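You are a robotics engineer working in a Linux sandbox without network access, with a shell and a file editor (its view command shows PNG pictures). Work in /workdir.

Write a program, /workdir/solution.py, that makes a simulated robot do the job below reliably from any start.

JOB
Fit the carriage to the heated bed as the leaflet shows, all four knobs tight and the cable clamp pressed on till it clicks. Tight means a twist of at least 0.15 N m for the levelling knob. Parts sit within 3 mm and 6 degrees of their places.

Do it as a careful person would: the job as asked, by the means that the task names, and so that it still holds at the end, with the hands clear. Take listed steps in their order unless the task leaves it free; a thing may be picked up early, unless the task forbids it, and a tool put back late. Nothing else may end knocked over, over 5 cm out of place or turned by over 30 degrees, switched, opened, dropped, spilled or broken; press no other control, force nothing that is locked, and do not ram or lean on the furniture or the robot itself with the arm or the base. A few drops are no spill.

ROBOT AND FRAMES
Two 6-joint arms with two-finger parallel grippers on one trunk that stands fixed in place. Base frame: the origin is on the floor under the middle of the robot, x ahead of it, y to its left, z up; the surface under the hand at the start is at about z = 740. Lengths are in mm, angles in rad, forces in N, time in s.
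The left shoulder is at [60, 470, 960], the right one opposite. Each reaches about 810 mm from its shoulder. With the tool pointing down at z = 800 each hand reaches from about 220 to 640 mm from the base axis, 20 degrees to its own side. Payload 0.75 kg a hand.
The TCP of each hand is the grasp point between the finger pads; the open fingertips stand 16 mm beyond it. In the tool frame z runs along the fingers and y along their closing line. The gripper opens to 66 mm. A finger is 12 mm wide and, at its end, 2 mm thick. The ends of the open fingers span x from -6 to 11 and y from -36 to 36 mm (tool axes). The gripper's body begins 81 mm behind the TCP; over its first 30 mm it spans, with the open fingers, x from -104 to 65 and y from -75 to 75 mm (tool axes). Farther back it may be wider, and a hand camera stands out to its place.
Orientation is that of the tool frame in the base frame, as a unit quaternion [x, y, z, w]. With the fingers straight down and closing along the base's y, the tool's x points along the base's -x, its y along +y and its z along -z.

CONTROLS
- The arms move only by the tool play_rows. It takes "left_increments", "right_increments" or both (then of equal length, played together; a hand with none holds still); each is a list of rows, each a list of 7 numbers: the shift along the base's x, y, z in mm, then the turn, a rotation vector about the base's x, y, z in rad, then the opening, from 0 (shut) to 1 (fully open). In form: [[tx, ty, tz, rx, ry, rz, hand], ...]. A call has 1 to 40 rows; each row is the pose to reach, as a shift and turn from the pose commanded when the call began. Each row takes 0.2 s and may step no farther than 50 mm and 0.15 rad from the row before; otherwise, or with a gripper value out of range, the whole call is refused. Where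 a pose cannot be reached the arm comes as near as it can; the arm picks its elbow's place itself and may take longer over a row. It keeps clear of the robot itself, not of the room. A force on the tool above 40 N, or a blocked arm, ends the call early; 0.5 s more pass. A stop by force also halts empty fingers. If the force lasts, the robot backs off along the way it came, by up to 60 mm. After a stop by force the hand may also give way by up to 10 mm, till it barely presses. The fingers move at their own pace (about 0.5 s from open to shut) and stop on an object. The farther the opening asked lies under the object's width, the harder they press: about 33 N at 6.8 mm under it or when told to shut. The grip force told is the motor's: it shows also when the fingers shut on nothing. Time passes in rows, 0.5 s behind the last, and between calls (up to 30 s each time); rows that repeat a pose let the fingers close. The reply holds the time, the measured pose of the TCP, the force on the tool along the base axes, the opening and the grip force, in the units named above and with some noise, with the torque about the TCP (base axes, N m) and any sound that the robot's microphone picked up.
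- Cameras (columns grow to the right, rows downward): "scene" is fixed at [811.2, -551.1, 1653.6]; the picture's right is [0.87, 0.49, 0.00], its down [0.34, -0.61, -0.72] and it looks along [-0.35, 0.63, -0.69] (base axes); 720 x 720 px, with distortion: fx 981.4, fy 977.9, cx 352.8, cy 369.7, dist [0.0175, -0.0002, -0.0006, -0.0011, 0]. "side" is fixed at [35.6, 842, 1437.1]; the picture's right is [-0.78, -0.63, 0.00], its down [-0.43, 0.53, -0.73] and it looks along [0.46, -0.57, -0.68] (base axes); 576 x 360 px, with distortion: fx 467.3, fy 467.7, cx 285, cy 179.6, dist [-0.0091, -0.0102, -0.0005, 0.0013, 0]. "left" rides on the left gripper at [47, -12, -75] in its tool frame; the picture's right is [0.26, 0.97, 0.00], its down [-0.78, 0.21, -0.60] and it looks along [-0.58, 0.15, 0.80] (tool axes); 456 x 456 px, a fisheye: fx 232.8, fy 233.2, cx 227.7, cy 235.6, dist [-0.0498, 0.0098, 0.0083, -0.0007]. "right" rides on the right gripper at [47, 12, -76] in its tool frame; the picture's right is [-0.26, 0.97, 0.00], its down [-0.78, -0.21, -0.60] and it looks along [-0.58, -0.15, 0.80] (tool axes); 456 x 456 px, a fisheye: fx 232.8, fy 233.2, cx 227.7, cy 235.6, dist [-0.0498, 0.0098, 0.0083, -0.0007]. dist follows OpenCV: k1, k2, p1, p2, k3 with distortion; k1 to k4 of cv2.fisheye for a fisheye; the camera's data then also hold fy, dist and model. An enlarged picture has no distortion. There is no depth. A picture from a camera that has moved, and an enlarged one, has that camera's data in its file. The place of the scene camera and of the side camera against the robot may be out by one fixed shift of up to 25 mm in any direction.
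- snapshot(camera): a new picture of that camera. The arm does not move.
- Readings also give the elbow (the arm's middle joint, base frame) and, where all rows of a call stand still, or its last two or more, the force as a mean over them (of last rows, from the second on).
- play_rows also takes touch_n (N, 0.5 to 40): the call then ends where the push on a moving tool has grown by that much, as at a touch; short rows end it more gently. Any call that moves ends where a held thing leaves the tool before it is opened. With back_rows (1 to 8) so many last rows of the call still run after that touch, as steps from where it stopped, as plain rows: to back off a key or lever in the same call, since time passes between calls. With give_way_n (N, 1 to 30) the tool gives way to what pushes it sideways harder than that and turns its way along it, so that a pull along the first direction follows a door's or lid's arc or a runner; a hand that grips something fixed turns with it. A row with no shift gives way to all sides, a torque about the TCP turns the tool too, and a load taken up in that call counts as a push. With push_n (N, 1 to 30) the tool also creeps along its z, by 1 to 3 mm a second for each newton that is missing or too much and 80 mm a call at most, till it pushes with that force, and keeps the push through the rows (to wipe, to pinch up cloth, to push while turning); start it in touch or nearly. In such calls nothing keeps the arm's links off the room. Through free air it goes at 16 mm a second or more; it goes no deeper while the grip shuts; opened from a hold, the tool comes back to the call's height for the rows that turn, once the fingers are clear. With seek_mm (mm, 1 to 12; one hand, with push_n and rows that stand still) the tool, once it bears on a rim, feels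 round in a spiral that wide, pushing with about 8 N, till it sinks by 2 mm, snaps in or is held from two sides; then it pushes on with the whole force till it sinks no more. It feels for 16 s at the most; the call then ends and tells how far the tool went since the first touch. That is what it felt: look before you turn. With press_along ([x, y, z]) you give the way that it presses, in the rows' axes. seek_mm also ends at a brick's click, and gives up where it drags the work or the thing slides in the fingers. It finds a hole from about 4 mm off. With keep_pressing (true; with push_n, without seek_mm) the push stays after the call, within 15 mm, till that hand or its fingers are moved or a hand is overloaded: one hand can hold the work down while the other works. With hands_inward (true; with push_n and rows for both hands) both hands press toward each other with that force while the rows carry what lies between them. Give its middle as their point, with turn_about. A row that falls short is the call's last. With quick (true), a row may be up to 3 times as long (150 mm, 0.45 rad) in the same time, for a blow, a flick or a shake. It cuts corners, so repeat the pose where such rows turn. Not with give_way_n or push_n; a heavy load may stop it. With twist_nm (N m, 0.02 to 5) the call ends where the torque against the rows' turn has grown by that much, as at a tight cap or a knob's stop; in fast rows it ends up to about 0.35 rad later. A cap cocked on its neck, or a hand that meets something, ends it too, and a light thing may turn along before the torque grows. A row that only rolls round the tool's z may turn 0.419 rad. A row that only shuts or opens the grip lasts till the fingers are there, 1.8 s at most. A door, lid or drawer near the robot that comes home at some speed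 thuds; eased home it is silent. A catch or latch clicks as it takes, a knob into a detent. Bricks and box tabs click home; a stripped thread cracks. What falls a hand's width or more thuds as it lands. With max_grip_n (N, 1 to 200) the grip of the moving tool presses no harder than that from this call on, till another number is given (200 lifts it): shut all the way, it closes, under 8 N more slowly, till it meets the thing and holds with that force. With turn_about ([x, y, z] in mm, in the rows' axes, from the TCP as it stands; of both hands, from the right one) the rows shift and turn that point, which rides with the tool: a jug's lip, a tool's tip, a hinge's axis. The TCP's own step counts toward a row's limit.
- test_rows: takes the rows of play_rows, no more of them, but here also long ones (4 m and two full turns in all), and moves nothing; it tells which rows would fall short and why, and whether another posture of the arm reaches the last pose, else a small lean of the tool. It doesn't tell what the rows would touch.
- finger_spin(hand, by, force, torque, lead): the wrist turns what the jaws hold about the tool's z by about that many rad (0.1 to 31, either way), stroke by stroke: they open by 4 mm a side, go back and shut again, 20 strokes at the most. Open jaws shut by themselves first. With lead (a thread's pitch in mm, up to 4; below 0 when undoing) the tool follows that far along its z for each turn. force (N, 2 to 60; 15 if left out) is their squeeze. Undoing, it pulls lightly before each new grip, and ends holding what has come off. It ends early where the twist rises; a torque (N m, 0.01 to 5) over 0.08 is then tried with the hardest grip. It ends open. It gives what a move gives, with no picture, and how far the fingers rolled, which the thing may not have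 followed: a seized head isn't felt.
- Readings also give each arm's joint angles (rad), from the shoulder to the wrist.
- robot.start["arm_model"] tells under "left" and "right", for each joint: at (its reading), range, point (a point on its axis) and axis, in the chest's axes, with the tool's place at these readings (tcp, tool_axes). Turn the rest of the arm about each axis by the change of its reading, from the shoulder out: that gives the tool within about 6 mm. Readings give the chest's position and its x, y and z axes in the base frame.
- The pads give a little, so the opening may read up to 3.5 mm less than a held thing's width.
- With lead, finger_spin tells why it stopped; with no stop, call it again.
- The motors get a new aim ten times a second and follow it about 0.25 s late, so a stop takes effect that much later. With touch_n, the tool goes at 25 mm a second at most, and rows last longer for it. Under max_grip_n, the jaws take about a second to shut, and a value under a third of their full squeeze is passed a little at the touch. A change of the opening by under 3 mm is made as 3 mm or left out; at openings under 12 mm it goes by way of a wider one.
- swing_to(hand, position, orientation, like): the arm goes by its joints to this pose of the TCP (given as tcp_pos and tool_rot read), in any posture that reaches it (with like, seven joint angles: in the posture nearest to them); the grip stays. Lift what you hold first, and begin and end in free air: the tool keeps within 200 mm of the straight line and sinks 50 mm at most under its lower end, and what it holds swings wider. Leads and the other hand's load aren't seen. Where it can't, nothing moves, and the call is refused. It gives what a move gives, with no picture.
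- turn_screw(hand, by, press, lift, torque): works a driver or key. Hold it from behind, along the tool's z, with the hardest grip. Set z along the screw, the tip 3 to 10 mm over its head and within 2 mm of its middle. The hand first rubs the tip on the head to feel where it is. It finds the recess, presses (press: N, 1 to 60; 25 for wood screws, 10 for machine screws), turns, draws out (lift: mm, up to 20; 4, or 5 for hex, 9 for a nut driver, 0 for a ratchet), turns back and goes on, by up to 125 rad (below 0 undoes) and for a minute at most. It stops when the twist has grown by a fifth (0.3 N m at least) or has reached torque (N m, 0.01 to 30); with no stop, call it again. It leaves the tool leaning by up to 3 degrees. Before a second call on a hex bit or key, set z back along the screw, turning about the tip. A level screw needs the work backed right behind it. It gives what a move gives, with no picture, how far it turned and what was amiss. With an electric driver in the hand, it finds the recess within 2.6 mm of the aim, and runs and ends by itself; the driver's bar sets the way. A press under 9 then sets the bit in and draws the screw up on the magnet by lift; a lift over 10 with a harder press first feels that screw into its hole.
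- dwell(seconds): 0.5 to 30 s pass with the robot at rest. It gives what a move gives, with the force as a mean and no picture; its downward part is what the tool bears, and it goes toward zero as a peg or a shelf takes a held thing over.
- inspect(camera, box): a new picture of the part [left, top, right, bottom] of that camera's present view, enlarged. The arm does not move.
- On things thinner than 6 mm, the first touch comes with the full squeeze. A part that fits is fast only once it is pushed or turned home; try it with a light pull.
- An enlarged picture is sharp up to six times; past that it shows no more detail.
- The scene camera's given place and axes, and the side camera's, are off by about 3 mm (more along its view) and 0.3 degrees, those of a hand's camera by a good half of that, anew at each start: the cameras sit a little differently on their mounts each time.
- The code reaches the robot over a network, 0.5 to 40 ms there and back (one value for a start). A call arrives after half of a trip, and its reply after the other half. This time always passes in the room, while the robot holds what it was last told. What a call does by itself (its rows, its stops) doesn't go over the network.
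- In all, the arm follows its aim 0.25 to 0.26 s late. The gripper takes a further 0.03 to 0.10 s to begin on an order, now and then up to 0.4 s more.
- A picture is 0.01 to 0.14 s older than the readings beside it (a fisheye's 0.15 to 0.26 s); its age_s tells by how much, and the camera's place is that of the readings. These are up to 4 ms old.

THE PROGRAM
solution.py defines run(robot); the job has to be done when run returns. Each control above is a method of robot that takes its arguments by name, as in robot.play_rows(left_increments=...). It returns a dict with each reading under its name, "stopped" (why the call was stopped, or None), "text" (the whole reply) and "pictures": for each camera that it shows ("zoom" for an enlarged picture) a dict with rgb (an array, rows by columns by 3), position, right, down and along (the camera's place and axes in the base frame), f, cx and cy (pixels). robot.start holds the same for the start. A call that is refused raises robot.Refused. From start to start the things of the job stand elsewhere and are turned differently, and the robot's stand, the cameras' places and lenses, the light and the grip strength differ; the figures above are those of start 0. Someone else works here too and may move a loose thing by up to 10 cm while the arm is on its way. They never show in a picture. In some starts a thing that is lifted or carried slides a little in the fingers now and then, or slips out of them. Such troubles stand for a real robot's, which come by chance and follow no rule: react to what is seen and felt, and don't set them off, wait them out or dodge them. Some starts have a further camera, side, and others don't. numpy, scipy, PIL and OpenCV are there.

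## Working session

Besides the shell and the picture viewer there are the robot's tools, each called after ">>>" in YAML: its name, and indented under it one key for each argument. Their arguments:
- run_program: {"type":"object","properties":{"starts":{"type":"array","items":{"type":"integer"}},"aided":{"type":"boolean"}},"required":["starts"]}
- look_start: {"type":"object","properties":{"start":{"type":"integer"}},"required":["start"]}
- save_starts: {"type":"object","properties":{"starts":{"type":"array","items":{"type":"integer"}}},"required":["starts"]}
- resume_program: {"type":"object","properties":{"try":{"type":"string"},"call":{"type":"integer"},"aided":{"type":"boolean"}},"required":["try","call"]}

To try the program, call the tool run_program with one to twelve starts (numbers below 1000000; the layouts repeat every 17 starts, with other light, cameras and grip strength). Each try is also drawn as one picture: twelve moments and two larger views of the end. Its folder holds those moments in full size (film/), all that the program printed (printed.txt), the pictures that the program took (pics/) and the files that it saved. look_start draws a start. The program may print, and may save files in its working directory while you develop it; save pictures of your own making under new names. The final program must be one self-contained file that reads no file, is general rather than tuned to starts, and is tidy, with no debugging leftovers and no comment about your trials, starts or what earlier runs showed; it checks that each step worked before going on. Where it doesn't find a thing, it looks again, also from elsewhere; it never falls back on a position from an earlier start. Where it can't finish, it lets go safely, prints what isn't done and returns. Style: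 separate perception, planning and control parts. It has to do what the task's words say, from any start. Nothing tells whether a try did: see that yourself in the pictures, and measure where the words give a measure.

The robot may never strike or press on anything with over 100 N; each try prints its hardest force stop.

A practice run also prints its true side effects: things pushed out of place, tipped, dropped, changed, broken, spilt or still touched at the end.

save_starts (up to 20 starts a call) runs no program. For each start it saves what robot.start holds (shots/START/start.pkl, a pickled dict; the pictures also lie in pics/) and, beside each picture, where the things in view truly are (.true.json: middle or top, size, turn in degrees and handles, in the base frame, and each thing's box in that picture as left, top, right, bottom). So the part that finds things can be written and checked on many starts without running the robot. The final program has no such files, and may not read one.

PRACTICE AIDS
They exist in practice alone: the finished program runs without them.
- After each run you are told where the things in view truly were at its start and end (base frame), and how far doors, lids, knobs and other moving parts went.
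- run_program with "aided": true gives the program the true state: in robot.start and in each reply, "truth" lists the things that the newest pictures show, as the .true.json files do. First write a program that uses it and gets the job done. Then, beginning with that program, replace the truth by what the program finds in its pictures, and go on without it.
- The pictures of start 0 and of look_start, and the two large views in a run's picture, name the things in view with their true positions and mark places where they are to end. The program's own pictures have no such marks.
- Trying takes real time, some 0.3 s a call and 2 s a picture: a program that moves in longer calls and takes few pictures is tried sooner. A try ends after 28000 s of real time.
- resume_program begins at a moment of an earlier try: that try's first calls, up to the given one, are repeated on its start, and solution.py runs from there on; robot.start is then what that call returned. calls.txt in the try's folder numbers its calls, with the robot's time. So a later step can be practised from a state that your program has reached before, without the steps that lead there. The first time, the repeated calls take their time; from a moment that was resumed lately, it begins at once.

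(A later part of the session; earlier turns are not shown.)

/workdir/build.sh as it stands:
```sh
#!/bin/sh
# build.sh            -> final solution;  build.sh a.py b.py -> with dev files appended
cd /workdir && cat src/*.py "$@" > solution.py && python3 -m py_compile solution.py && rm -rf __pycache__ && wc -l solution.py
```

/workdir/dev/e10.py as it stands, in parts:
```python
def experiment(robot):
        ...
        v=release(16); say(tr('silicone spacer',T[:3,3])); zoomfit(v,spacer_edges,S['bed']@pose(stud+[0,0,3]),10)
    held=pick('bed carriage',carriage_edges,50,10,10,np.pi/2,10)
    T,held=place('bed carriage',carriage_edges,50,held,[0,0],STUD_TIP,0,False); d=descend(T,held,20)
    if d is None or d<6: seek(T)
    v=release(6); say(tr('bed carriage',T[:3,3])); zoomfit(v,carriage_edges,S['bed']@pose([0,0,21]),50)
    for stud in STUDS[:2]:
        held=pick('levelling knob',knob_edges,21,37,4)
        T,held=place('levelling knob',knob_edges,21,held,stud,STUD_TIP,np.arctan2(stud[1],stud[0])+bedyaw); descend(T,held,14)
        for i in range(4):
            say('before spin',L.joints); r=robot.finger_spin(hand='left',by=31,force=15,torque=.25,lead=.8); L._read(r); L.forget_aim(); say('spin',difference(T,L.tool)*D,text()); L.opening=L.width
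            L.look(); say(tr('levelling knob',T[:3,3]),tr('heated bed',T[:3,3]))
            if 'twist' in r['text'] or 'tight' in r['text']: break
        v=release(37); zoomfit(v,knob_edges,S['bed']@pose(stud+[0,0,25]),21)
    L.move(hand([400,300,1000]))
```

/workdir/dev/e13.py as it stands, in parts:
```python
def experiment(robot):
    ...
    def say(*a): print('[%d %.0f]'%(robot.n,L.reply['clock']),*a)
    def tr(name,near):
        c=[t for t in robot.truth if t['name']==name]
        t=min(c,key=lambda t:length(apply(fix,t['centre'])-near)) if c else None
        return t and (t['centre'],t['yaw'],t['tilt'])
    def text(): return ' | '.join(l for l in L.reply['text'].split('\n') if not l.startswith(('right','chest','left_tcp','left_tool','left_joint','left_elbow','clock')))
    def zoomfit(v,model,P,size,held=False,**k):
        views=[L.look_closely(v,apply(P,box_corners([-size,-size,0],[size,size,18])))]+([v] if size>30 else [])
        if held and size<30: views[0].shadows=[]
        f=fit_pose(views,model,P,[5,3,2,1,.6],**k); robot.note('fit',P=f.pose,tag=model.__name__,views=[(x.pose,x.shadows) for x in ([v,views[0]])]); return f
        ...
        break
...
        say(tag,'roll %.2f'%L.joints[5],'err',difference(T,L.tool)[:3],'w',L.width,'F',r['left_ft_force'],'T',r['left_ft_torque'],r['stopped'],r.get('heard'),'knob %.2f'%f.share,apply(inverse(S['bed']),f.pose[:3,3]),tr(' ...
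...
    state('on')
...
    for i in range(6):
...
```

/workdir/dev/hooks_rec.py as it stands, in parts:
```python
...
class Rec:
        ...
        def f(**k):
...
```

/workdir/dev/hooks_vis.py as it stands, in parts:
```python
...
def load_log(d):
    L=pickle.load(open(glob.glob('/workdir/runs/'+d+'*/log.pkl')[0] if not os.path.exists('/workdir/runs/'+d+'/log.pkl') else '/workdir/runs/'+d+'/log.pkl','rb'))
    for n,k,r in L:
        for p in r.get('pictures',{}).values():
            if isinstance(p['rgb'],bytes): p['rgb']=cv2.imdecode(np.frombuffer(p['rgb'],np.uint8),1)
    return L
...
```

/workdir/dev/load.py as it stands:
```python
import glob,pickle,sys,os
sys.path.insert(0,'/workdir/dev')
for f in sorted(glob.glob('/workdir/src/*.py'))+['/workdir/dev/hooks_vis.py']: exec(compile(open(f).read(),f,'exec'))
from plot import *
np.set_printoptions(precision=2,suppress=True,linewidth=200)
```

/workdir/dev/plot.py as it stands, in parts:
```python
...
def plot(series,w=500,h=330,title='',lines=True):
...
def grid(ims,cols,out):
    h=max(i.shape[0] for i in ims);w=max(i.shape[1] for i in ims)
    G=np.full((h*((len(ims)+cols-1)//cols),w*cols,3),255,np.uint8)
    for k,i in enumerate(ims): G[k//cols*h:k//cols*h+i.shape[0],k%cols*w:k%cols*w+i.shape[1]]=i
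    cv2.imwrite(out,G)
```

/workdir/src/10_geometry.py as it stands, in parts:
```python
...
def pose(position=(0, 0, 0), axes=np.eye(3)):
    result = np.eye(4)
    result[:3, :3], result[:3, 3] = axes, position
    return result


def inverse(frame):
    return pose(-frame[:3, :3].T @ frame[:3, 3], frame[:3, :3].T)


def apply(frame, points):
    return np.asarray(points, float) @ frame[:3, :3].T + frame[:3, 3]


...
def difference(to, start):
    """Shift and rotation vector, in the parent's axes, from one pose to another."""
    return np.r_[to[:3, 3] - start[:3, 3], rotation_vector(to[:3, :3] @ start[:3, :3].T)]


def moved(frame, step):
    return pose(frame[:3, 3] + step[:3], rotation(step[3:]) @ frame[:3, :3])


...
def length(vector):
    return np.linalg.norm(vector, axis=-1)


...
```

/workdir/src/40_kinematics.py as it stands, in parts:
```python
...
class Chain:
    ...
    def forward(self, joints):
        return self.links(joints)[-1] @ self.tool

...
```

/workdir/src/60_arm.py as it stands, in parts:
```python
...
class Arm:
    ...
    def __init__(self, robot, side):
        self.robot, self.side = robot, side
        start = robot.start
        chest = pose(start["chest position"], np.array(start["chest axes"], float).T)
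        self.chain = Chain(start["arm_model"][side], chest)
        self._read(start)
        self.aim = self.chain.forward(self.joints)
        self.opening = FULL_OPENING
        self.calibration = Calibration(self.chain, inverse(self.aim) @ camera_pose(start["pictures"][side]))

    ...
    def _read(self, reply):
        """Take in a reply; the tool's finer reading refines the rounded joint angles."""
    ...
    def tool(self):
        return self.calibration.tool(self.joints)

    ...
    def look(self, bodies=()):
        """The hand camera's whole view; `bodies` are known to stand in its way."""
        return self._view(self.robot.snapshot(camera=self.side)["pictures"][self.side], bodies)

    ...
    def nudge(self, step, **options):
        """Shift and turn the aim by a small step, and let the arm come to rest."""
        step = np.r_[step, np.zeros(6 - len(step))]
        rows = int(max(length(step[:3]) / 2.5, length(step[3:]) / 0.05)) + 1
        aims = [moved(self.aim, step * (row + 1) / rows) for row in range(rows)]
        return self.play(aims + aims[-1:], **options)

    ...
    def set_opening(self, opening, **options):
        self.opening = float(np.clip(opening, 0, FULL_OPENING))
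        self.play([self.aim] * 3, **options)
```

>>> run_program:
  starts: [33,50,20,21]
  aided: true

```text
start 33: the program ran to its end; ended at 1658 s after 1760 calls; force stops 0; side effects: none; picture: runs/017_start33/film.png
truly, at the start (base frame, mm): heated bed middle [472.0, 296.0, 758.0], turned -98.0 degrees; bed carriage middle [481.0, 538.0, 752.0], turned -83.0 degrees; silicone spacer middle [314.0, 170.0, 749.0], turned -112.0 degrees; silicone spacer middle [354.0, 66.0, 749.0], turned -120.0 degrees; silicone spacer middle [440.0, -43.0, 749.0], turned -109.0 degrees; silicone spacer middle [300.0, -11.0, 749.0], turned -120.0 degrees; cable clamp middle [478.0, 55.0, 747.0], turned -87.0 degrees; levelling knob middle [421.0, 110.0, 747.0], turned -86.0 degrees; levelling knob middle [410.0, 23.0, 747.0], turned -109.0 degrees; levelling knob middle [541.0, 113.0, 747.0], turned -98.0 degrees; levelling knob middle [604.0, 112.0, 747.0], turned -102.0 degrees; terminal block middle [370.0, -280.0, 750.0], turned -90.0 degrees; leaflet middle [796.0, 363.0, 873.0], turned -82.0 degrees; plug-in relay middle [370.0, -335.0, 751.0], turned -90.0 degrees; plug-in relay middle [370.0, -390.0, 751.0], turned -90.0 degrees
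truly, at the end (base frame, mm): heated bed middle [472.0, 296.0, 758.0], turned -98.0 degrees; bed carriage middle [481.0, 538.0, 752.0], turned -83.0 degrees; silicone spacer middle [314.0, 170.0, 749.0], turned -112.0 degrees; silicone spacer middle [354.0, 66.0, 749.0], turned -120.0 degrees; silicone spacer middle [440.0, -43.0, 749.0], turned -109.0 degrees; silicone spacer middle [300.0, -11.0, 749.0], turned -120.0 degrees; cable clamp middle [478.0, 55.0, 747.0], turned -87.0 degrees; levelling knob middle [421.0, 110.0, 747.0], turned -86.0 degrees; levelling knob middle [410.0, 23.0, 747.0], turned -109.0 degrees; levelling knob middle [541.0, 113.0, 747.0], turned -98.0 degrees; levelling knob middle [604.0, 112.0, 747.0], turned -102.0 degrees; leaflet middle [796.0, 363.0, 873.0], turned -82.0 degrees; terminal block middle [370.0, -280.0, 750.0], turned -90.0 degrees; plug-in relay middle [370.0, -335.0, 751.0], turned -90.0 degrees; plug-in relay middle [370.0, -390.0, 751.0], turned -90.0 degrees
calls 1760 real 734 s files True

start 50: the program ran to its end; ended at 1701 s after 1779 calls; force stops 0; side effects: none; picture: runs/017_start50/film.png
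truly, at the start (base frame, mm): heated bed middle [472.0, 296.0, 758.0], turned -98.0 degrees; bed carriage middle [481.0, 538.0, 752.0], turned -83.0 degrees; silicone spacer middle [314.0, 170.0, 749.0], turned -112.0 degrees; silicone spacer middle [354.0, 66.0, 749.0], turned -120.0 degrees; silicone spacer middle [440.0, -43.0, 749.0], turned -109.0 degrees; silicone spacer middle [300.0, -11.0, 749.0], turned -120.0 degrees; cable clamp middle [478.0, 55.0, 747.0], turned -87.0 degrees; levelling knob middle [421.0, 110.0, 747.0], turned -86.0 degrees; levelling knob middle [410.0, 23.0, 747.0], turned -109.0 degrees; levelling knob middle [541.0, 113.0, 747.0], turned -98.0 degrees; levelling knob middle [604.0, 112.0, 747.0], turned -102.0 degrees; terminal block middle [370.0, -280.0, 750.0], turned -90.0 degrees; plug-in relay middle [370.0, -335.0, 751.0], turned -90.0 degrees; leaflet middle [796.0, 363.0, 873.0], turned -82.0 degrees; plug-in relay middle [370.0, -390.0, 751.0], turned -90.0 degrees
truly, at the end (base frame, mm): heated bed middle [472.0, 296.0, 758.0], turned -98.0 degrees; bed carriage middle [481.0, 538.0, 752.0], turned -83.0 degrees; silicone spacer middle [314.0, 170.0, 749.0], turned -112.0 degrees; silicone spacer middle [354.0, 66.0, 749.0], turned -120.0 degrees; silicone spacer middle [440.0, -43.0, 749.0], turned -109.0 degrees; silicone spacer middle [300.0, -11.0, 749.0], turned -120.0 degrees; cable clamp middle [478.0, 55.0, 747.0], turned -87.0 degrees; levelling knob middle [421.0, 110.0, 747.0], turned -86.0 degrees; levelling knob middle [410.0, 23.0, 747.0], turned -109.0 degrees; levelling knob middle [541.0, 113.0, 747.0], turned -98.0 degrees; levelling knob middle [604.0, 112.0, 747.0], turned -102.0 degrees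; leaflet middle [796.0, 363.0, 873.0], turned -82.0 degrees; terminal block middle [370.0, -280.0, 750.0], turned -90.0 degrees; plug-in relay middle [370.0, -335.0, 751.0], turned -90.0 degrees; plug-in relay middle [370.0, -390.0, 751.0], turned -90.0 degrees
calls 1779 real 752 s files True

start 20: the program ran to its end; ended at 1638 s after 1657 calls; force stops 0; side effects: none; picture: runs/017_start20/film.png
truly, at the start (base frame, mm): heated bed middle [470.0, 287.0, 758.0], turned -89.0 degrees; bed carriage middle [452.0, 516.0, 752.0], turned -127.0 degrees; silicone spacer middle [467.0, 120.0, 749.0], turned -54.0 degrees; silicone spacer middle [387.0, 44.0, 749.0], turned -123.0 degrees; silicone spacer middle [367.0, -11.0, 749.0], turned -107.0 degrees; silicone spacer middle [371.0, -87.0, 749.0], turned -106.0 degrees; cable clamp middle [459.0, -89.0, 747.0], turned -71.0 degrees; levelling knob middle [411.0, 119.0, 747.0], turned -103.0 degrees; levelling knob middle [446.0, 32.0, 747.0], turned -94.0 degrees; levelling knob middle [533.0, 123.0, 747.0], turned -61.0 degrees; levelling knob middle [576.0, 36.0, 747.0], turned -70.0 degrees; terminal block middle [370.0, -280.0, 750.0], turned -90.0 degrees; plug-in relay middle [370.0, -335.0, 751.0], turned -90.0 degrees; plug-in relay middle [370.0, -390.0, 751.0], turned -90.0 degrees; main board middle [490.0, -370.0, 752.0], turned -90.0 degrees
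truly, at the end (base frame, mm): heated bed middle [470.0, 287.0, 758.0], turned -89.0 degrees; bed carriage middle [452.0, 516.0, 752.0], turned -127.0 degrees; silicone spacer middle [467.0, 120.0, 749.0], turned -54.0 degrees; silicone spacer middle [387.0, 44.0, 749.0], turned -123.0 degrees; silicone spacer middle [367.0, -11.0, 749.0], turned -107.0 degrees; silicone spacer middle [371.0, -87.0, 749.0], turned -106.0 degrees; cable clamp middle [459.0, -89.0, 747.0], turned -71.0 degrees; levelling knob middle [411.0, 119.0, 747.0], turned -103.0 degrees; levelling knob middle [446.0, 32.0, 747.0], turned -94.0 degrees; levelling knob middle [533.0, 123.0, 747.0], turned -61.0 degrees; levelling knob middle [576.0, 36.0, 747.0], turned -70.0 degrees; leaflet middle [736.0, 351.0, 873.0], turned -98.0 degrees; terminal block middle [370.0, -280.0, 750.0], turned -90.0 degrees; plug-in relay middle [370.0, -335.0, 751.0], turned -90.0 degrees; plug-in relay middle [370.0, -390.0, 751.0], turned -90.0 degrees; main board middle [490.0, -370.0, 752.0], turned -90.0 degrees
calls 1657 real 715 s files True

start 21: the program ran to its end; ended at 1680 s after 1727 calls; force stops 0; side effects: none; picture: runs/017_start21/film.png
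truly, at the start (base frame, mm): heated bed middle [456.0, 311.0, 758.0], turned -88.0 degrees; bed carriage middle [420.0, 532.0, 752.0], turned -95.0 degrees; silicone spacer middle [342.0, 135.0, 749.0], turned -110.0 degrees; silicone spacer middle [386.0, 85.0, 749.0], turned -102.0 degrees; silicone spacer middle [314.0, 52.0, 749.0], turned -105.0 degrees; silicone spacer middle [379.0, -49.0, 749.0], turned -78.0 degrees; cable clamp middle [463.0, -22.0, 747.0], turned -76.0 degrees; levelling knob middle [438.0, 138.0, 747.0], turned -92.0 degrees; levelling knob middle [457.0, 63.0, 747.0], turned -87.0 degrees; levelling knob middle [531.0, 146.0, 747.0], turned -114.0 degrees; levelling knob middle [526.0, 42.0, 747.0], turned -91.0 degrees; terminal block middle [370.0, -280.0, 750.0], turned -90.0 degrees; leaflet middle [744.0, 220.0, 873.0], turned -83.0 degrees; plug-in relay middle [370.0, -335.0, 751.0], turned -90.0 degrees
truly, at the end (base frame, mm): heated bed middle [456.0, 311.0, 758.0], turned -88.0 degrees; bed carriage middle [420.0, 532.0, 752.0], turned -95.0 degrees; silicone spacer middle [342.0, 135.0, 749.0], turned -110.0 degrees; silicone spacer middle [386.0, 85.0, 749.0], turned -102.0 degrees; silicone spacer middle [314.0, 52.0, 749.0], turned -105.0 degrees; silicone spacer middle [379.0, -49.0, 749.0], turned -78.0 degrees; cable clamp middle [463.0, -22.0, 747.0], turned -76.0 degrees; levelling knob middle [438.0, 138.0, 747.0], turned -92.0 degrees; levelling knob middle [457.0, 63.0, 747.0], turned -87.0 degrees; levelling knob middle [531.0, 146.0, 747.0], turned -114.0 degrees; levelling knob middle [526.0, 42.0, 747.0], turned -91.0 degrees; leaflet middle [744.0, 220.0, 873.0], turned -83.0 degrees; terminal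 block middle [370.0, -280.0, 750.0], turned -90.0 degrees; plug-in relay middle [370.0, -335.0, 751.0], turned -90.0 degrees
calls 1727 real 743 s files True
```

```bash
cd /workdir/dev && cat > t26.py <<'E'
from load import *
import sys
O=[(f.split('/')[-2],)+o for f in sorted(glob.glob('../runs/%s_*/out.pkl'%sys.argv[1])) for o in pickle.load(open(f,'rb'))]
def score(E):
    h=np.maximum.accumulate(E[:,2]); off=length(E[:,:2]); g=np.interp(np.linspace(0,1.5,7),h+1e-6*np.arange(len(h)),off)
    return g[0],g.mean(),g.max(),len(E),length(E[-1,3:5])*57.3,abs(E[-1,5])*57.3
for key in (1,2,0):
  for name in dict.fromkeys(str(o[key]) for o in O):
    S=np.array([score(o[3]) for o in O if str(o[key])==name]); print('%-16s'%name,len(S),'at0 med %.2f'%np.median(S[:,0]),'mean %.2f'%S[:,1].mean(),'P(max<.5) %.2f P(<.8) %.2f P(<1.2) %.2f'%tuple((S[:,2]<x).mean() for x in(.5,.8,1.2)),'steps %.0f tilt %.2f yaw %.2f'%tuple(S[:,3:].mean(0)))
ims=[]
for name in dict.fromkeys(o[1] for o in O):
    for c in(0,1): ims.append(plot([(np.clip(o[3][:,2],-14,3),np.clip(o[3][:,c],-3,3)) for o in O if o[1]==name][::4],480,240,name+' xy'[c+1]))
grid(ims,4,'../v/a.png')
E
python3 t26.py 017
```

```text
A1               48 at0 med 0.66 mean 0.69 P(max<.5) 0.19 P(<.8) 0.54 P(<1.2) 0.81 steps 16 tilt 0.41 yaw 0.19
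A1h1             48 at0 med 0.54 mean 0.72 P(max<.5) 0.25 P(<.8) 0.56 P(<1.2) 0.73 steps 20 tilt 0.66 yaw 0.16
A.5              48 at0 med 0.67 mean 0.82 P(max<.5) 0.19 P(<.8) 0.40 P(<1.2) 0.62 steps 33 tilt 0.42 yaw 0.20
A1.6             48 at0 med 0.58 mean 0.66 P(max<.5) 0.12 P(<.8) 0.67 P(<1.2) 0.88 steps 13 tilt 0.52 yaw 0.21
R1               48 at0 med 0.79 mean 0.85 P(max<.5) 0.06 P(<.8) 0.33 P(<1.2) 0.69 steps 17 tilt 0.23 yaw 0.11
W1               48 at0 med 0.69 mean 0.70 P(max<.5) 0.23 P(<.8) 0.50 P(<1.2) 0.77 steps 19 tilt 0.63 yaw 0.18
lo               48 at0 med 0.51 mean 0.61 P(max<.5) 0.35 P(<.8) 0.75 P(<1.2) 0.85 steps 19 tilt 0.53 yaw 0.18
[560, 215, 830]  84 at0 med 0.68 mean 0.76 P(max<.5) 0.12 P(<.8) 0.50 P(<1.2) 0.73 steps 23 tilt 0.71 yaw 0.18
[400, 375, 830]  84 at0 med 0.55 mean 0.66 P(max<.5) 0.23 P(<.8) 0.61 P(<1.2) 0.83 steps 21 tilt 0.54 yaw 0.18
[400, 215, 830]  84 at0 med 0.56 mean 0.68 P(max<.5) 0.21 P(<.8) 0.56 P(<1.2) 0.83 steps 18 tilt 0.36 yaw 0.18
[550, 375, 830]  84 at0 med 0.72 mean 0.78 P(max<.5) 0.24 P(<.8) 0.48 P(<1.2) 0.67 steps 16 tilt 0.34 yaw 0.17
017_start20      84 at0 med 0.74 mean 0.86 P(max<.5) 0.12 P(<.8) 0.42 P(<1.2) 0.67 steps 19 tilt 0.45 yaw 0.17
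017_start21      84 at0 med 0.53 mean 0.64 P(max<.5) 0.26 P(<.8) 0.62 P(<1.2) 0.82 steps 20 tilt 0.50 yaw 0.19
017_start33      84 at0 med 0.64 mean 0.72 P(max<.5) 0.19 P(<.8) 0.54 P(<1.2) 0.76 steps 20 tilt 0.49 yaw 0.18
017_start50      84 at0 med 0.54 mean 0.67 P(max<.5) 0.23 P(<.8) 0.57 P(<1.2) 0.81 steps 20 tilt 0.51 yaw 0.16
```

View /workdir/v/a.png

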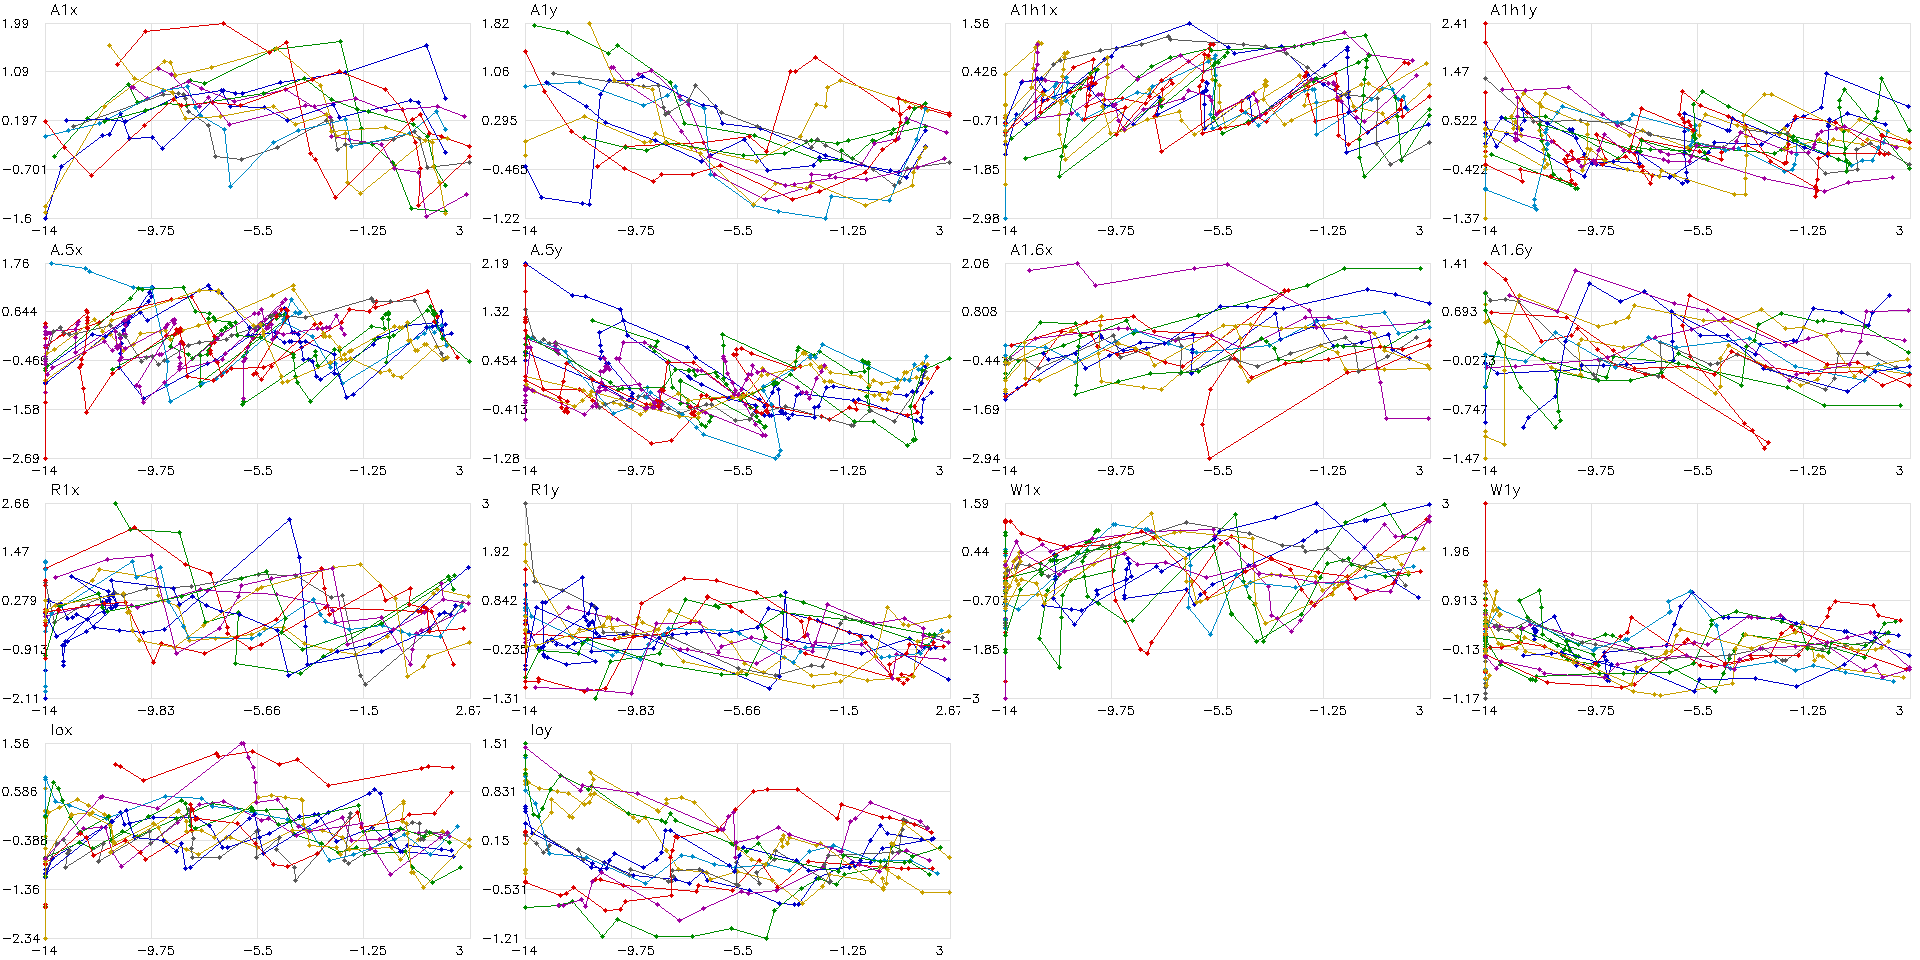

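```bash
cd /workdir && python3 - <<'E'
s=open('dev/e10.py').read()
a=s.index("        for i in range(4):\n            say('before spin'")
s=s[:a]+'''        break
    def state(tag):
        v=L.look(); r=L.reply
        f=zoomfit(v,knob_edges,S.get('k',L.tool@held),21,True,lean=.02,spin=.3); S['k']=f.pose
        say(tag,'roll %.2f'%L.joints[5],'err',difference(T,L.tool)[:3],'w',L.width,'F',r['left_ft_force'],'T',r['left_ft_torque'],r['stopped'],r.get('heard'),'knob %.2f'%f.share,apply(inverse(S['bed']),f.pose[:3,3]),tr('levelling knob',T[:3,3]),tr('heated bed',T[:3,3]))
    def roll(to,per=.4,lead=0,**k):
        by=L.joints[5]-to; n=int(abs(by)/per)+1; z=L.aim[:3,2]
        rows=[[*map(float,np.r_[z*lead*by/6.283,z*by]*(i+1)/n),L.opening/66] for i in range(n)]
        r=robot.play_rows(left_increments=rows,**k); L._read(r); L.aim=moved(L.aim,np.array(rows[-1][:6]))
        if r['stopped']: L.aim=L.chain.forward(L.joints); say(text())
    state('on')
    L.nudge([0,0,7]); state('eased')
    try: roll(-2.9,twist_nm=.15,lead=.8); per=.4
    except robot.Refused as e: say('refused',e); per=.14; roll(-2.9,per,twist_nm=.15,lead=.8)
    state('turned')
    for i in range(9):
        L.set_opening(48); state(' open'); roll(2.7,per); say('  back',difference(T,L.tool)[:3]); L.set_opening(0); say('  shut',difference(T,L.tool)[:3],L.width)
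        roll(-2.8,per,twist_nm=.15,lead=.8); stopped=L.reply['stopped']; state('turned')
        if stopped: break
    for i in range(6):
        roll(L.joints[5]-.06,per); state('more')
REPLAY=('015_start50',799)
'''
open('dev/e13.py','w').write(s)
E
./build.sh dev/hooks_rec.py dev/x_common.py dev/e13.py; sed -n '795,802p' runs/015_start50/calls.txt | cut -c1-150
```

```text
992 solution.py
795 857.6 s play_rows
796 858.5 s play_rows
797 859.5 s play_rows
798 860.4 s play_rows
799 861.3 s play_rows
800 890.6 s finger_spin
801 890.6 s snapshot
802 944.1 s finger_spin
```

>>> resume_program:
  try: "015_start50"
  call: 799
  aided: true

```text
start 50: the program ran to its end; ended at 971 s after 98 calls; force stops 0; side effects: none; picture: runs/018_start50/film.png
truly, at the start (base frame, mm): heated bed middle [472.0, 296.0, 758.0], turned -98.0 degrees; bed carriage middle [481.0, 538.0, 752.0], turned -83.0 degrees; silicone spacer middle [314.0, 170.0, 749.0], turned -112.0 degrees; silicone spacer middle [354.0, 66.0, 749.0], turned -120.0 degrees; silicone spacer middle [440.0, -43.0, 749.0], turned -109.0 degrees; silicone spacer middle [300.0, -11.0, 749.0], turned -120.0 degrees; cable clamp middle [478.0, 55.0, 747.0], turned -87.0 degrees; levelling knob middle [421.0, 110.0, 747.0], turned -86.0 degrees; levelling knob middle [410.0, 23.0, 747.0], turned -109.0 degrees; levelling knob middle [541.0, 113.0, 747.0], turned -98.0 degrees; levelling knob middle [604.0, 112.0, 747.0], turned -102.0 degrees; terminal block middle [370.0, -280.0, 750.0], turned -90.0 degrees; plug-in relay middle [370.0, -335.0, 751.0], turned -90.0 degrees; leaflet middle [796.0, 363.0, 873.0], turned -82.0 degrees; plug-in relay middle [370.0, -390.0, 751.0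], turned -90.0 degrees
truly, at the end (base frame, mm): heated bed middle [460.0, 181.0, 758.0], turned -77.0 degrees; bed carriage middle [447.0, 177.0, 772.0], turned -77.0 degrees; silicone spacer middle [546.0, 123.0, 750.0], turned -108.0 degrees; silicone spacer middle [361.0, 233.0, 752.0], turned 79.0 degrees; silicone spacer middle [385.0, 84.0, 750.0], turned 141.0 degrees; silicone spacer middle [502.0, 264.0, 752.0], turned -55.0 degrees; cable clamp middle [580.0, 229.0, 747.0], turned -44.0 degrees; levelling knob middle [533.0, 124.0, 776.0], turned 78.0 degrees; levelling knob middle [410.0, 23.0, 747.0], turned -109.0 degrees; levelling knob middle [540.0, 94.0, 747.0], turned -96.0 degrees; levelling knob middle [604.0, 112.0, 747.0], turned -102.0 degrees; plug-in relay middle [370.0, -390.0, 751.0], turned -90.0 degrees; plug-in relay middle [370.0, -335.0, 751.0], turned -90.0 degrees; leaflet middle [796.0, 363.0, 873.0], turned -82.0 degrees; terminal block middle [370.0, -280.0, 750.0], turned -90.0 degrees; main board middle [490.0, -370.0, 752.0], turned -90.0 degrees
calls 897 real 156 s files True
```

```bash
cd /workdir && sed -n '/--- live/,$p' runs/018_start50/trace.txt | sed 's/left_ft_force[^|]*|//; s/left_//g' | cut -c1-300 | head -60
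```

```text
--- live ---
    d 4.6 lat [-0.53  1.57] [-0.42 -0.36  0.26] lag 9.6 [-10.6, 8.9, 16.6] 
[801 861] on roll -0.41 err [-1.31  2.99  4.89] w 35.4 F [-10.6, 8.9, 16.6] T [0.19, 0.48, 0.01] None None knob 0.85 [74.58 73.49 31.24] ([522.0, 211.0, 777.0], -132.0, 0) ([472.0, 290.0, 758.0], -97.0, 0)
[804 869] eased roll -0.41 err [-1.42  3.09  4.89] w 35.4 F [-2.7, 3.0, 9.3] T [-0.04, -0.23, -0.02] None None knob 0.86 [74.66 73.62 31.21] ([522.0, 211.0, 777.0], -132.0, 0) ([472.0, 290.0, 758.0], -97.0, 0)
[807 871] turned roll -2.89 err [-1.63  4.82  4.92] w 35.4 F [-12.5, 7.8, 5.0] T [-0.32, -0.34, 0.06] None None knob 0.80 [75.46 74.09 31.55] ([522.0, 211.0, 776.0], 87.0, 0) ([472.0, 290.0, 758.0], -97.0, 0)
[810 873]  open roll -2.89 err [-1.51  4.93  5.21] w 48.3 F [5.1, -1.9, 0.1] T [0.04, 0.21, -0.01] None None knob 0.90 [75.6  74.14 31.45] ([522.0, 211.0, 776.0], 87.0, 0) ([472.0, 290.0, 758.0], -97.0, 0)
[811 877]   back [0.5  4.59 9.35]
[812 878]   shut [0.53 4.63 9.33] 35.8
[815 882] turned roll -2.79 err [2.81 5.71 9.94] w 35.4 F [-13.6, 7.3, 2.0] T [-0.01, -0.17, 0.09] None None knob 0.20 [76.44 72.57 32.24] ([519.0, 210.0, 776.0], 129.0, 0) ([470.0, 289.0, 758.0], -98.0, 0)
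[818 884]  open roll -2.79 err [ 3.13  5.83 10.14] w 48.3 F [5.4, -2.7, -0.4] T [0.03, 0.21, 0.01] None None knob 0.89 [77.53 70.95 30.58] ([519.0, 210.0, 776.0], 129.0, 0) ([470.0, 289.0, 758.0], -98.0, 0)
[819 888]   back [ 1.13  1.76 11.02]
[820 889]   shut [0.13 4.13 9.47] 0.0
[823 892] turned roll -2.80 err [1.94 5.28 9.63] w 0.0 F [-16.4, 9.1, 2.8] T [-0.2, -0.16, 0.02] None None knob 0.05 [77.76 68.34 26.14] ([505.0, 168.0, 776.0], 119.0, 0) ([469.0, 254.0, 758.0], -107.0, 0)
[826 895]  open roll -2.80 err [0.41 1.63 9.32] w 47.5 F [5.4, -0.8, 2.5] T [-0.18, 0.12, 0.01] None None knob 0.06 [80.06 75.2  37.78] ([505.0, 165.0, 776.0], 116.0, 0) ([469.0, 251.0, 758.0], -107.0, 0)
[827 898]   back [0.85 4.44 9.32]
[828 899]   shut [0.34 5.34 9.39] 0.0
[831 903] turned roll -2.79 err [2.22 5.5  9.73] w 0.0 F [-16.7, 9.5, 2.3] T [-0.17, -0.19, 0.01] None None knob 0.08 [80.1  73.91 40.55] ([523.0, 154.0, 776.0], 66.0, 0) ([481.0, 237.0, 758.0], -103.0, 0)
[834 905]  open roll -2.80 err [ 2.31  5.15 10.18] w 47.8 F [6.0, -2.8, -0.2] T [0.04, 0.24, 0.03] None None knob 0.05 [77.64 71.46 44.44] ([523.0, 154.0, 776.0], 66.0, 0) ([481.0, 237.0, 758.0], -103.0, 0)
[835 908]   back [ 0.69  4.85 10.89]
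[836 910]   shut [ 0.48  5.04 11.04] 0.0
[839 913] turned roll -2.79 err [ 1.4   6.07 10.08] w 0.0 F [-15.9, 10.0, 3.3] T [-0.19, -0.19, 0.01] None None knob 0.09 [74.43 77.88 49.28] ([537.0, 140.0, 776.0], 60.0, 0) ([485.0, 217.0, 758.0], -95.0, 0)
[842 916]  open roll -2.80 err [ 1.78  5.97 10.53] w 48.0 F [5.8, -2.8, 0.4] T [-0.02, 0.16, 0.05] None None knob 0.09 [77.59 76.1  50.95] ([537.0, 140.0, 776.0], 60.0, 0) ([485.0, 217.0, 758.0], -95.0, 0)
[843 919]   back [-0.28  4.98 11.03]
[844 920]   shut [-0.45  5.54 11.28] 0.0
[847 924] turned roll -2.80 err [ 1.12  5.71 10.77] w 0.0 F [-16.9, 9.9, 2.8] T [-0.2, -0.15, 0.01] None None knob 0.08 [77.32 78.39 46.87] ([536.0, 126.0, 776.0], 77.0, 0) ([464.0, 184.0, 758.0], -78.0, 0)
[850 926]  open roll -2.80 err [ 1.26  5.7  11.05] w 47.7 F [5.7, -4.0, 0.4] T [0.0, 0.22, 0.06] None None knob 0.07 [79.71 80.84 51.38] ([536.0, 126.0, 776.0], 77.0, 0) ([464.0, 184.0, 758.0], -78.0, 0)
[851 929]   back [-0.25  6.62 10.22]
[852 931]   shut [ 0.54  5.65 11.7 ] 0.0
[855 934] turned roll -2.79 err [ 0.85  5.38 12.1 ] w 0.0 F [-15.6, 8.0, 2.9] T [-0.16, -0.1, 0.05] None None knob 0.06 [77.66 76.05 38.31] ([536.0, 126.0, 776.0], 77.0, 0) ([464.0, 184.0, 758.0], -78.0, 0)
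[858 937]  open roll -2.80 err [ 1.15  5.69 12.41] w 47.7 F [6.9, -2.6, -0.2] T [0.05, 0.22, 0.0] None None knob 0.05 [69.78 75.73 35.07] ([536.0, 126.0, 776.0], 77.0, 0) ([464.0, 184.0, 758.0], -78.0, 0)
[859 940]   back [ 0.65  3.04 14.71]
[860 942]   shut [ 0.69  3.32 14.7 ] 0.0
[863 945] turned roll -2.80 err [ 1.67  5.15 13.01] w 0.0 F [-12.8, 8.6, 1.7] T [-0.19, -0.18, 0.04] None None knob 0.05 [73.69 73.55 33.42] ([534.0, 124.0, 776.0], 78.0, 0) ([461.0, 182.0, 758.0], -77.0, 0)
[866 947]  open roll -2.80 err [ 1.92  5.09 13.29] w 48.0 F [6.8, -3.6, -0.8] T [0.03, 0.24, 0.04] None None knob 0.08 [72.49 73.55 31.72] ([534.0, 124.0, 776.0], 78.0, 0) ([461.0, 182.0, 758.0], -77.0, 0)
[867 951]   back [-0.98  4.49 12.72]
[868 952]   shut [-1.64  5.01 13.1 ] 0.0
[871 955] turned roll -2.79 err [ 2.12  6.17 14.33] w 0.0 F [-7.1, 4.5, 2.9] T [0.01, 0.06, 0.05] None None knob 0.05 [73.19 73.86 31.88] ([534.0, 124.0, 776.0], 78.0, 0) ([461.0, 181.0, 758.0], -77.0, 0)
[874 957]  open roll -2.79 err [ 2.18  6.08 14.3 ] w 47.7 F [6.2, -3.8, -0.3] T [0.05, 0.27, -0.01] None None knob 0.08 [73.6  70.62 25.03] ([534.0, 124.0, 776.0], 78.0, 0) ([461.0, 181.0, 758.0], -77.0, 0)
[875 961]   back [ 0.38  5.18 15.04]
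[876 962]   shut [-0.26  5.82 14.95] 0.0
[879 966] turned roll -2.80 err [ 1.46  6.3  14.6 ] w 0.0 F [-3.0, 3.1, 4.0] T [0.05, 0.24, 0.05] None None knob 0.05 [76.2  69.95 24.21] ([533.0, 124.0, 776.0], 78.0, 0) ([460.0, 181.0, 758.0], -77.0, 0)
[882 966] more roll -2.86 err [ 1.89  5.83 14.32] w 0.0 F [-13.6, 8.2, 2.6] T [-0.12, -0.28, 0.04] None None knob 0.06 [73.76 72.08 25.49] ([533.0, 124.0, 776.0], 78.0, 0) ([460.0, 181.0, 758.0], -77.0, 0)
[885 967] more roll -2.92 err [ 1.44  5.86 14.43] w 0.0 F [2.8, -1.2, 2.4] T [0.05, 0.33, 0.04] None None knob 0.11 [69.62 79.85 30.94] ([533.0, 124.0, 776.0], 78.0, 0) ([460.0, 181.0, 758.0], -77.0, 0)
[888 968] more roll -2.98 err [ 1.63  5.98 14.65] w 0.0 F [-12.7, 7.2, 2.1] T [-0.14, -0.25, 0.01] None None knob 0.12 [70.58 79.77 30.03] ([533.0, 124.0, 776.0], 78.0, 0) ([460.0, 181.0, 758.0], -77.0, 0)
[891 969] more roll -3.04 err [ 1.04  5.55 14.88] w 0.0 F [5.5, -2.6, 3.3] T [0.05, 0.28, 0.1] None None knob 0.10 [71.36 80.2  31.34] ([533.0, 124.0, 776.0], 78.0, 0) ([460.0, 181.0, 758.0], -77.0, 0)
[894 970] more roll -3.05 err [ 1.72  6.18 14.05] w 0.0 F [-3.5, 3.5, 2.8] T [0.01, 0.23, 0.07] None None knob 0.11 [72.74 80.14 32.05] ([533.0, 124.0, 776.0], 78.0, 0) ([460.0, 181.0, 758.0], -77.0, 0)
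[897 971] more roll -3.06 err [ 2.31  8.14 14.18] w 0.0 F [0.3, 0.1, 2.8] T [0.08, 0.29, 0.06] None None knob 0.11 [74.62 80.45 33.57] ([533.0, 124.0, 776.0], 78.0, 0) ([460.0, 181.0, 758.0], -77.0, 0)
```

View /workdir/runs/018_start50/film.png

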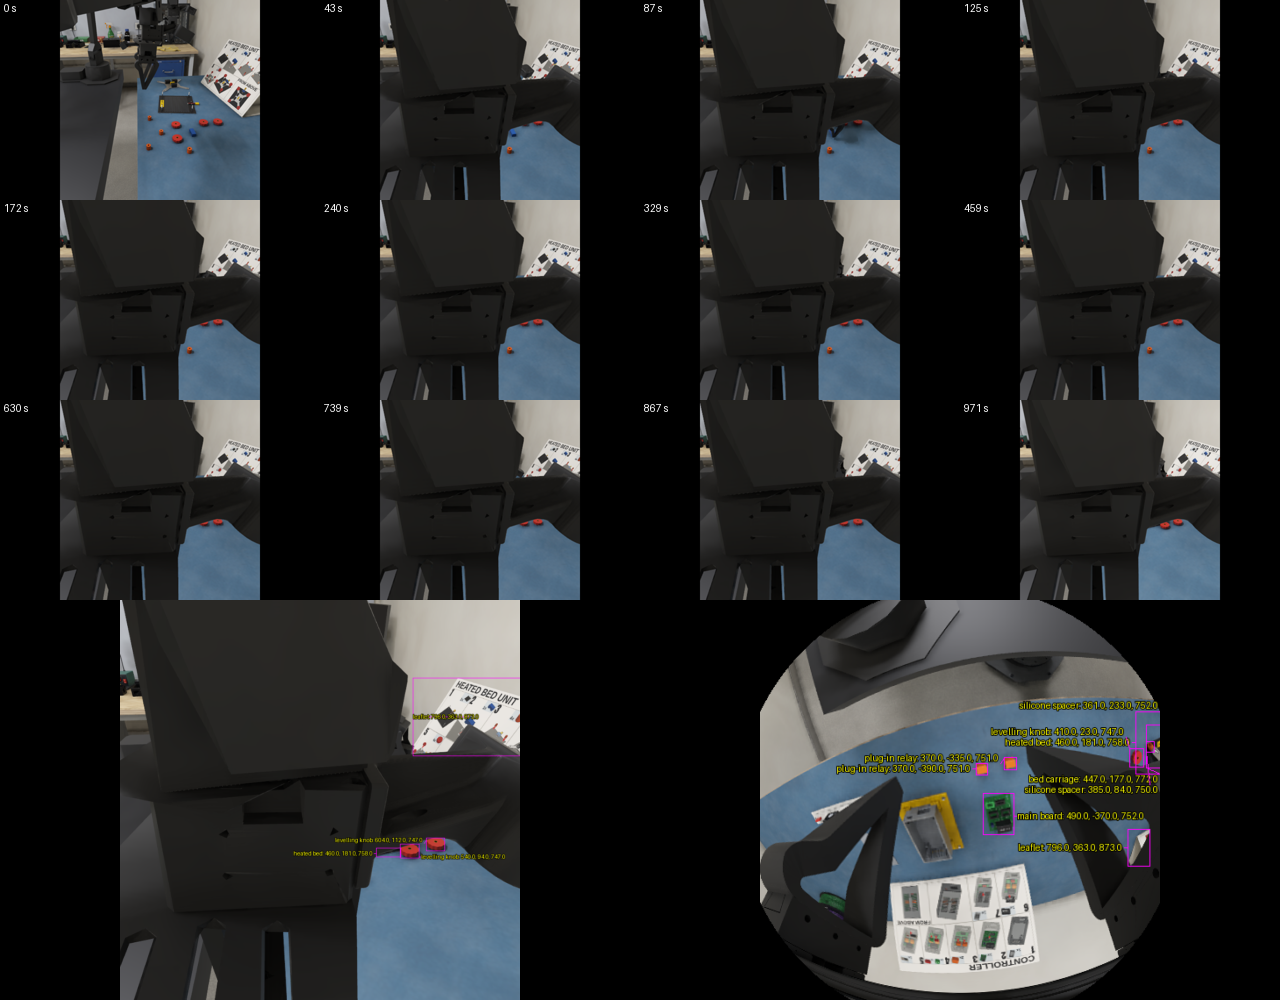

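```bash
cd /workdir/dev && cat > t27.py <<'E'
from load import *
import sys
L=[x for x in load_log(sys.argv[1]) if x[0]!='note']; ims=[]
for i in map(int,sys.argv[2:]):
    p=list(L[i][2]['pictures'].values())[0]; im=cv2.resize(p['rgb'][...,::-1],(480,480),interpolation=cv2.INTER_CUBIC); im=(255*(im/255)**.8).astype(np.uint8); cv2.putText(im,str(i),(5,20),0,.7,(255,255,255),2); ims.append(im)
grid(ims,4,'../v/a.png')
E
python3 t27.py 018_start50 800 801 809 810 814 817 818 822
```

```text
(no output)
```

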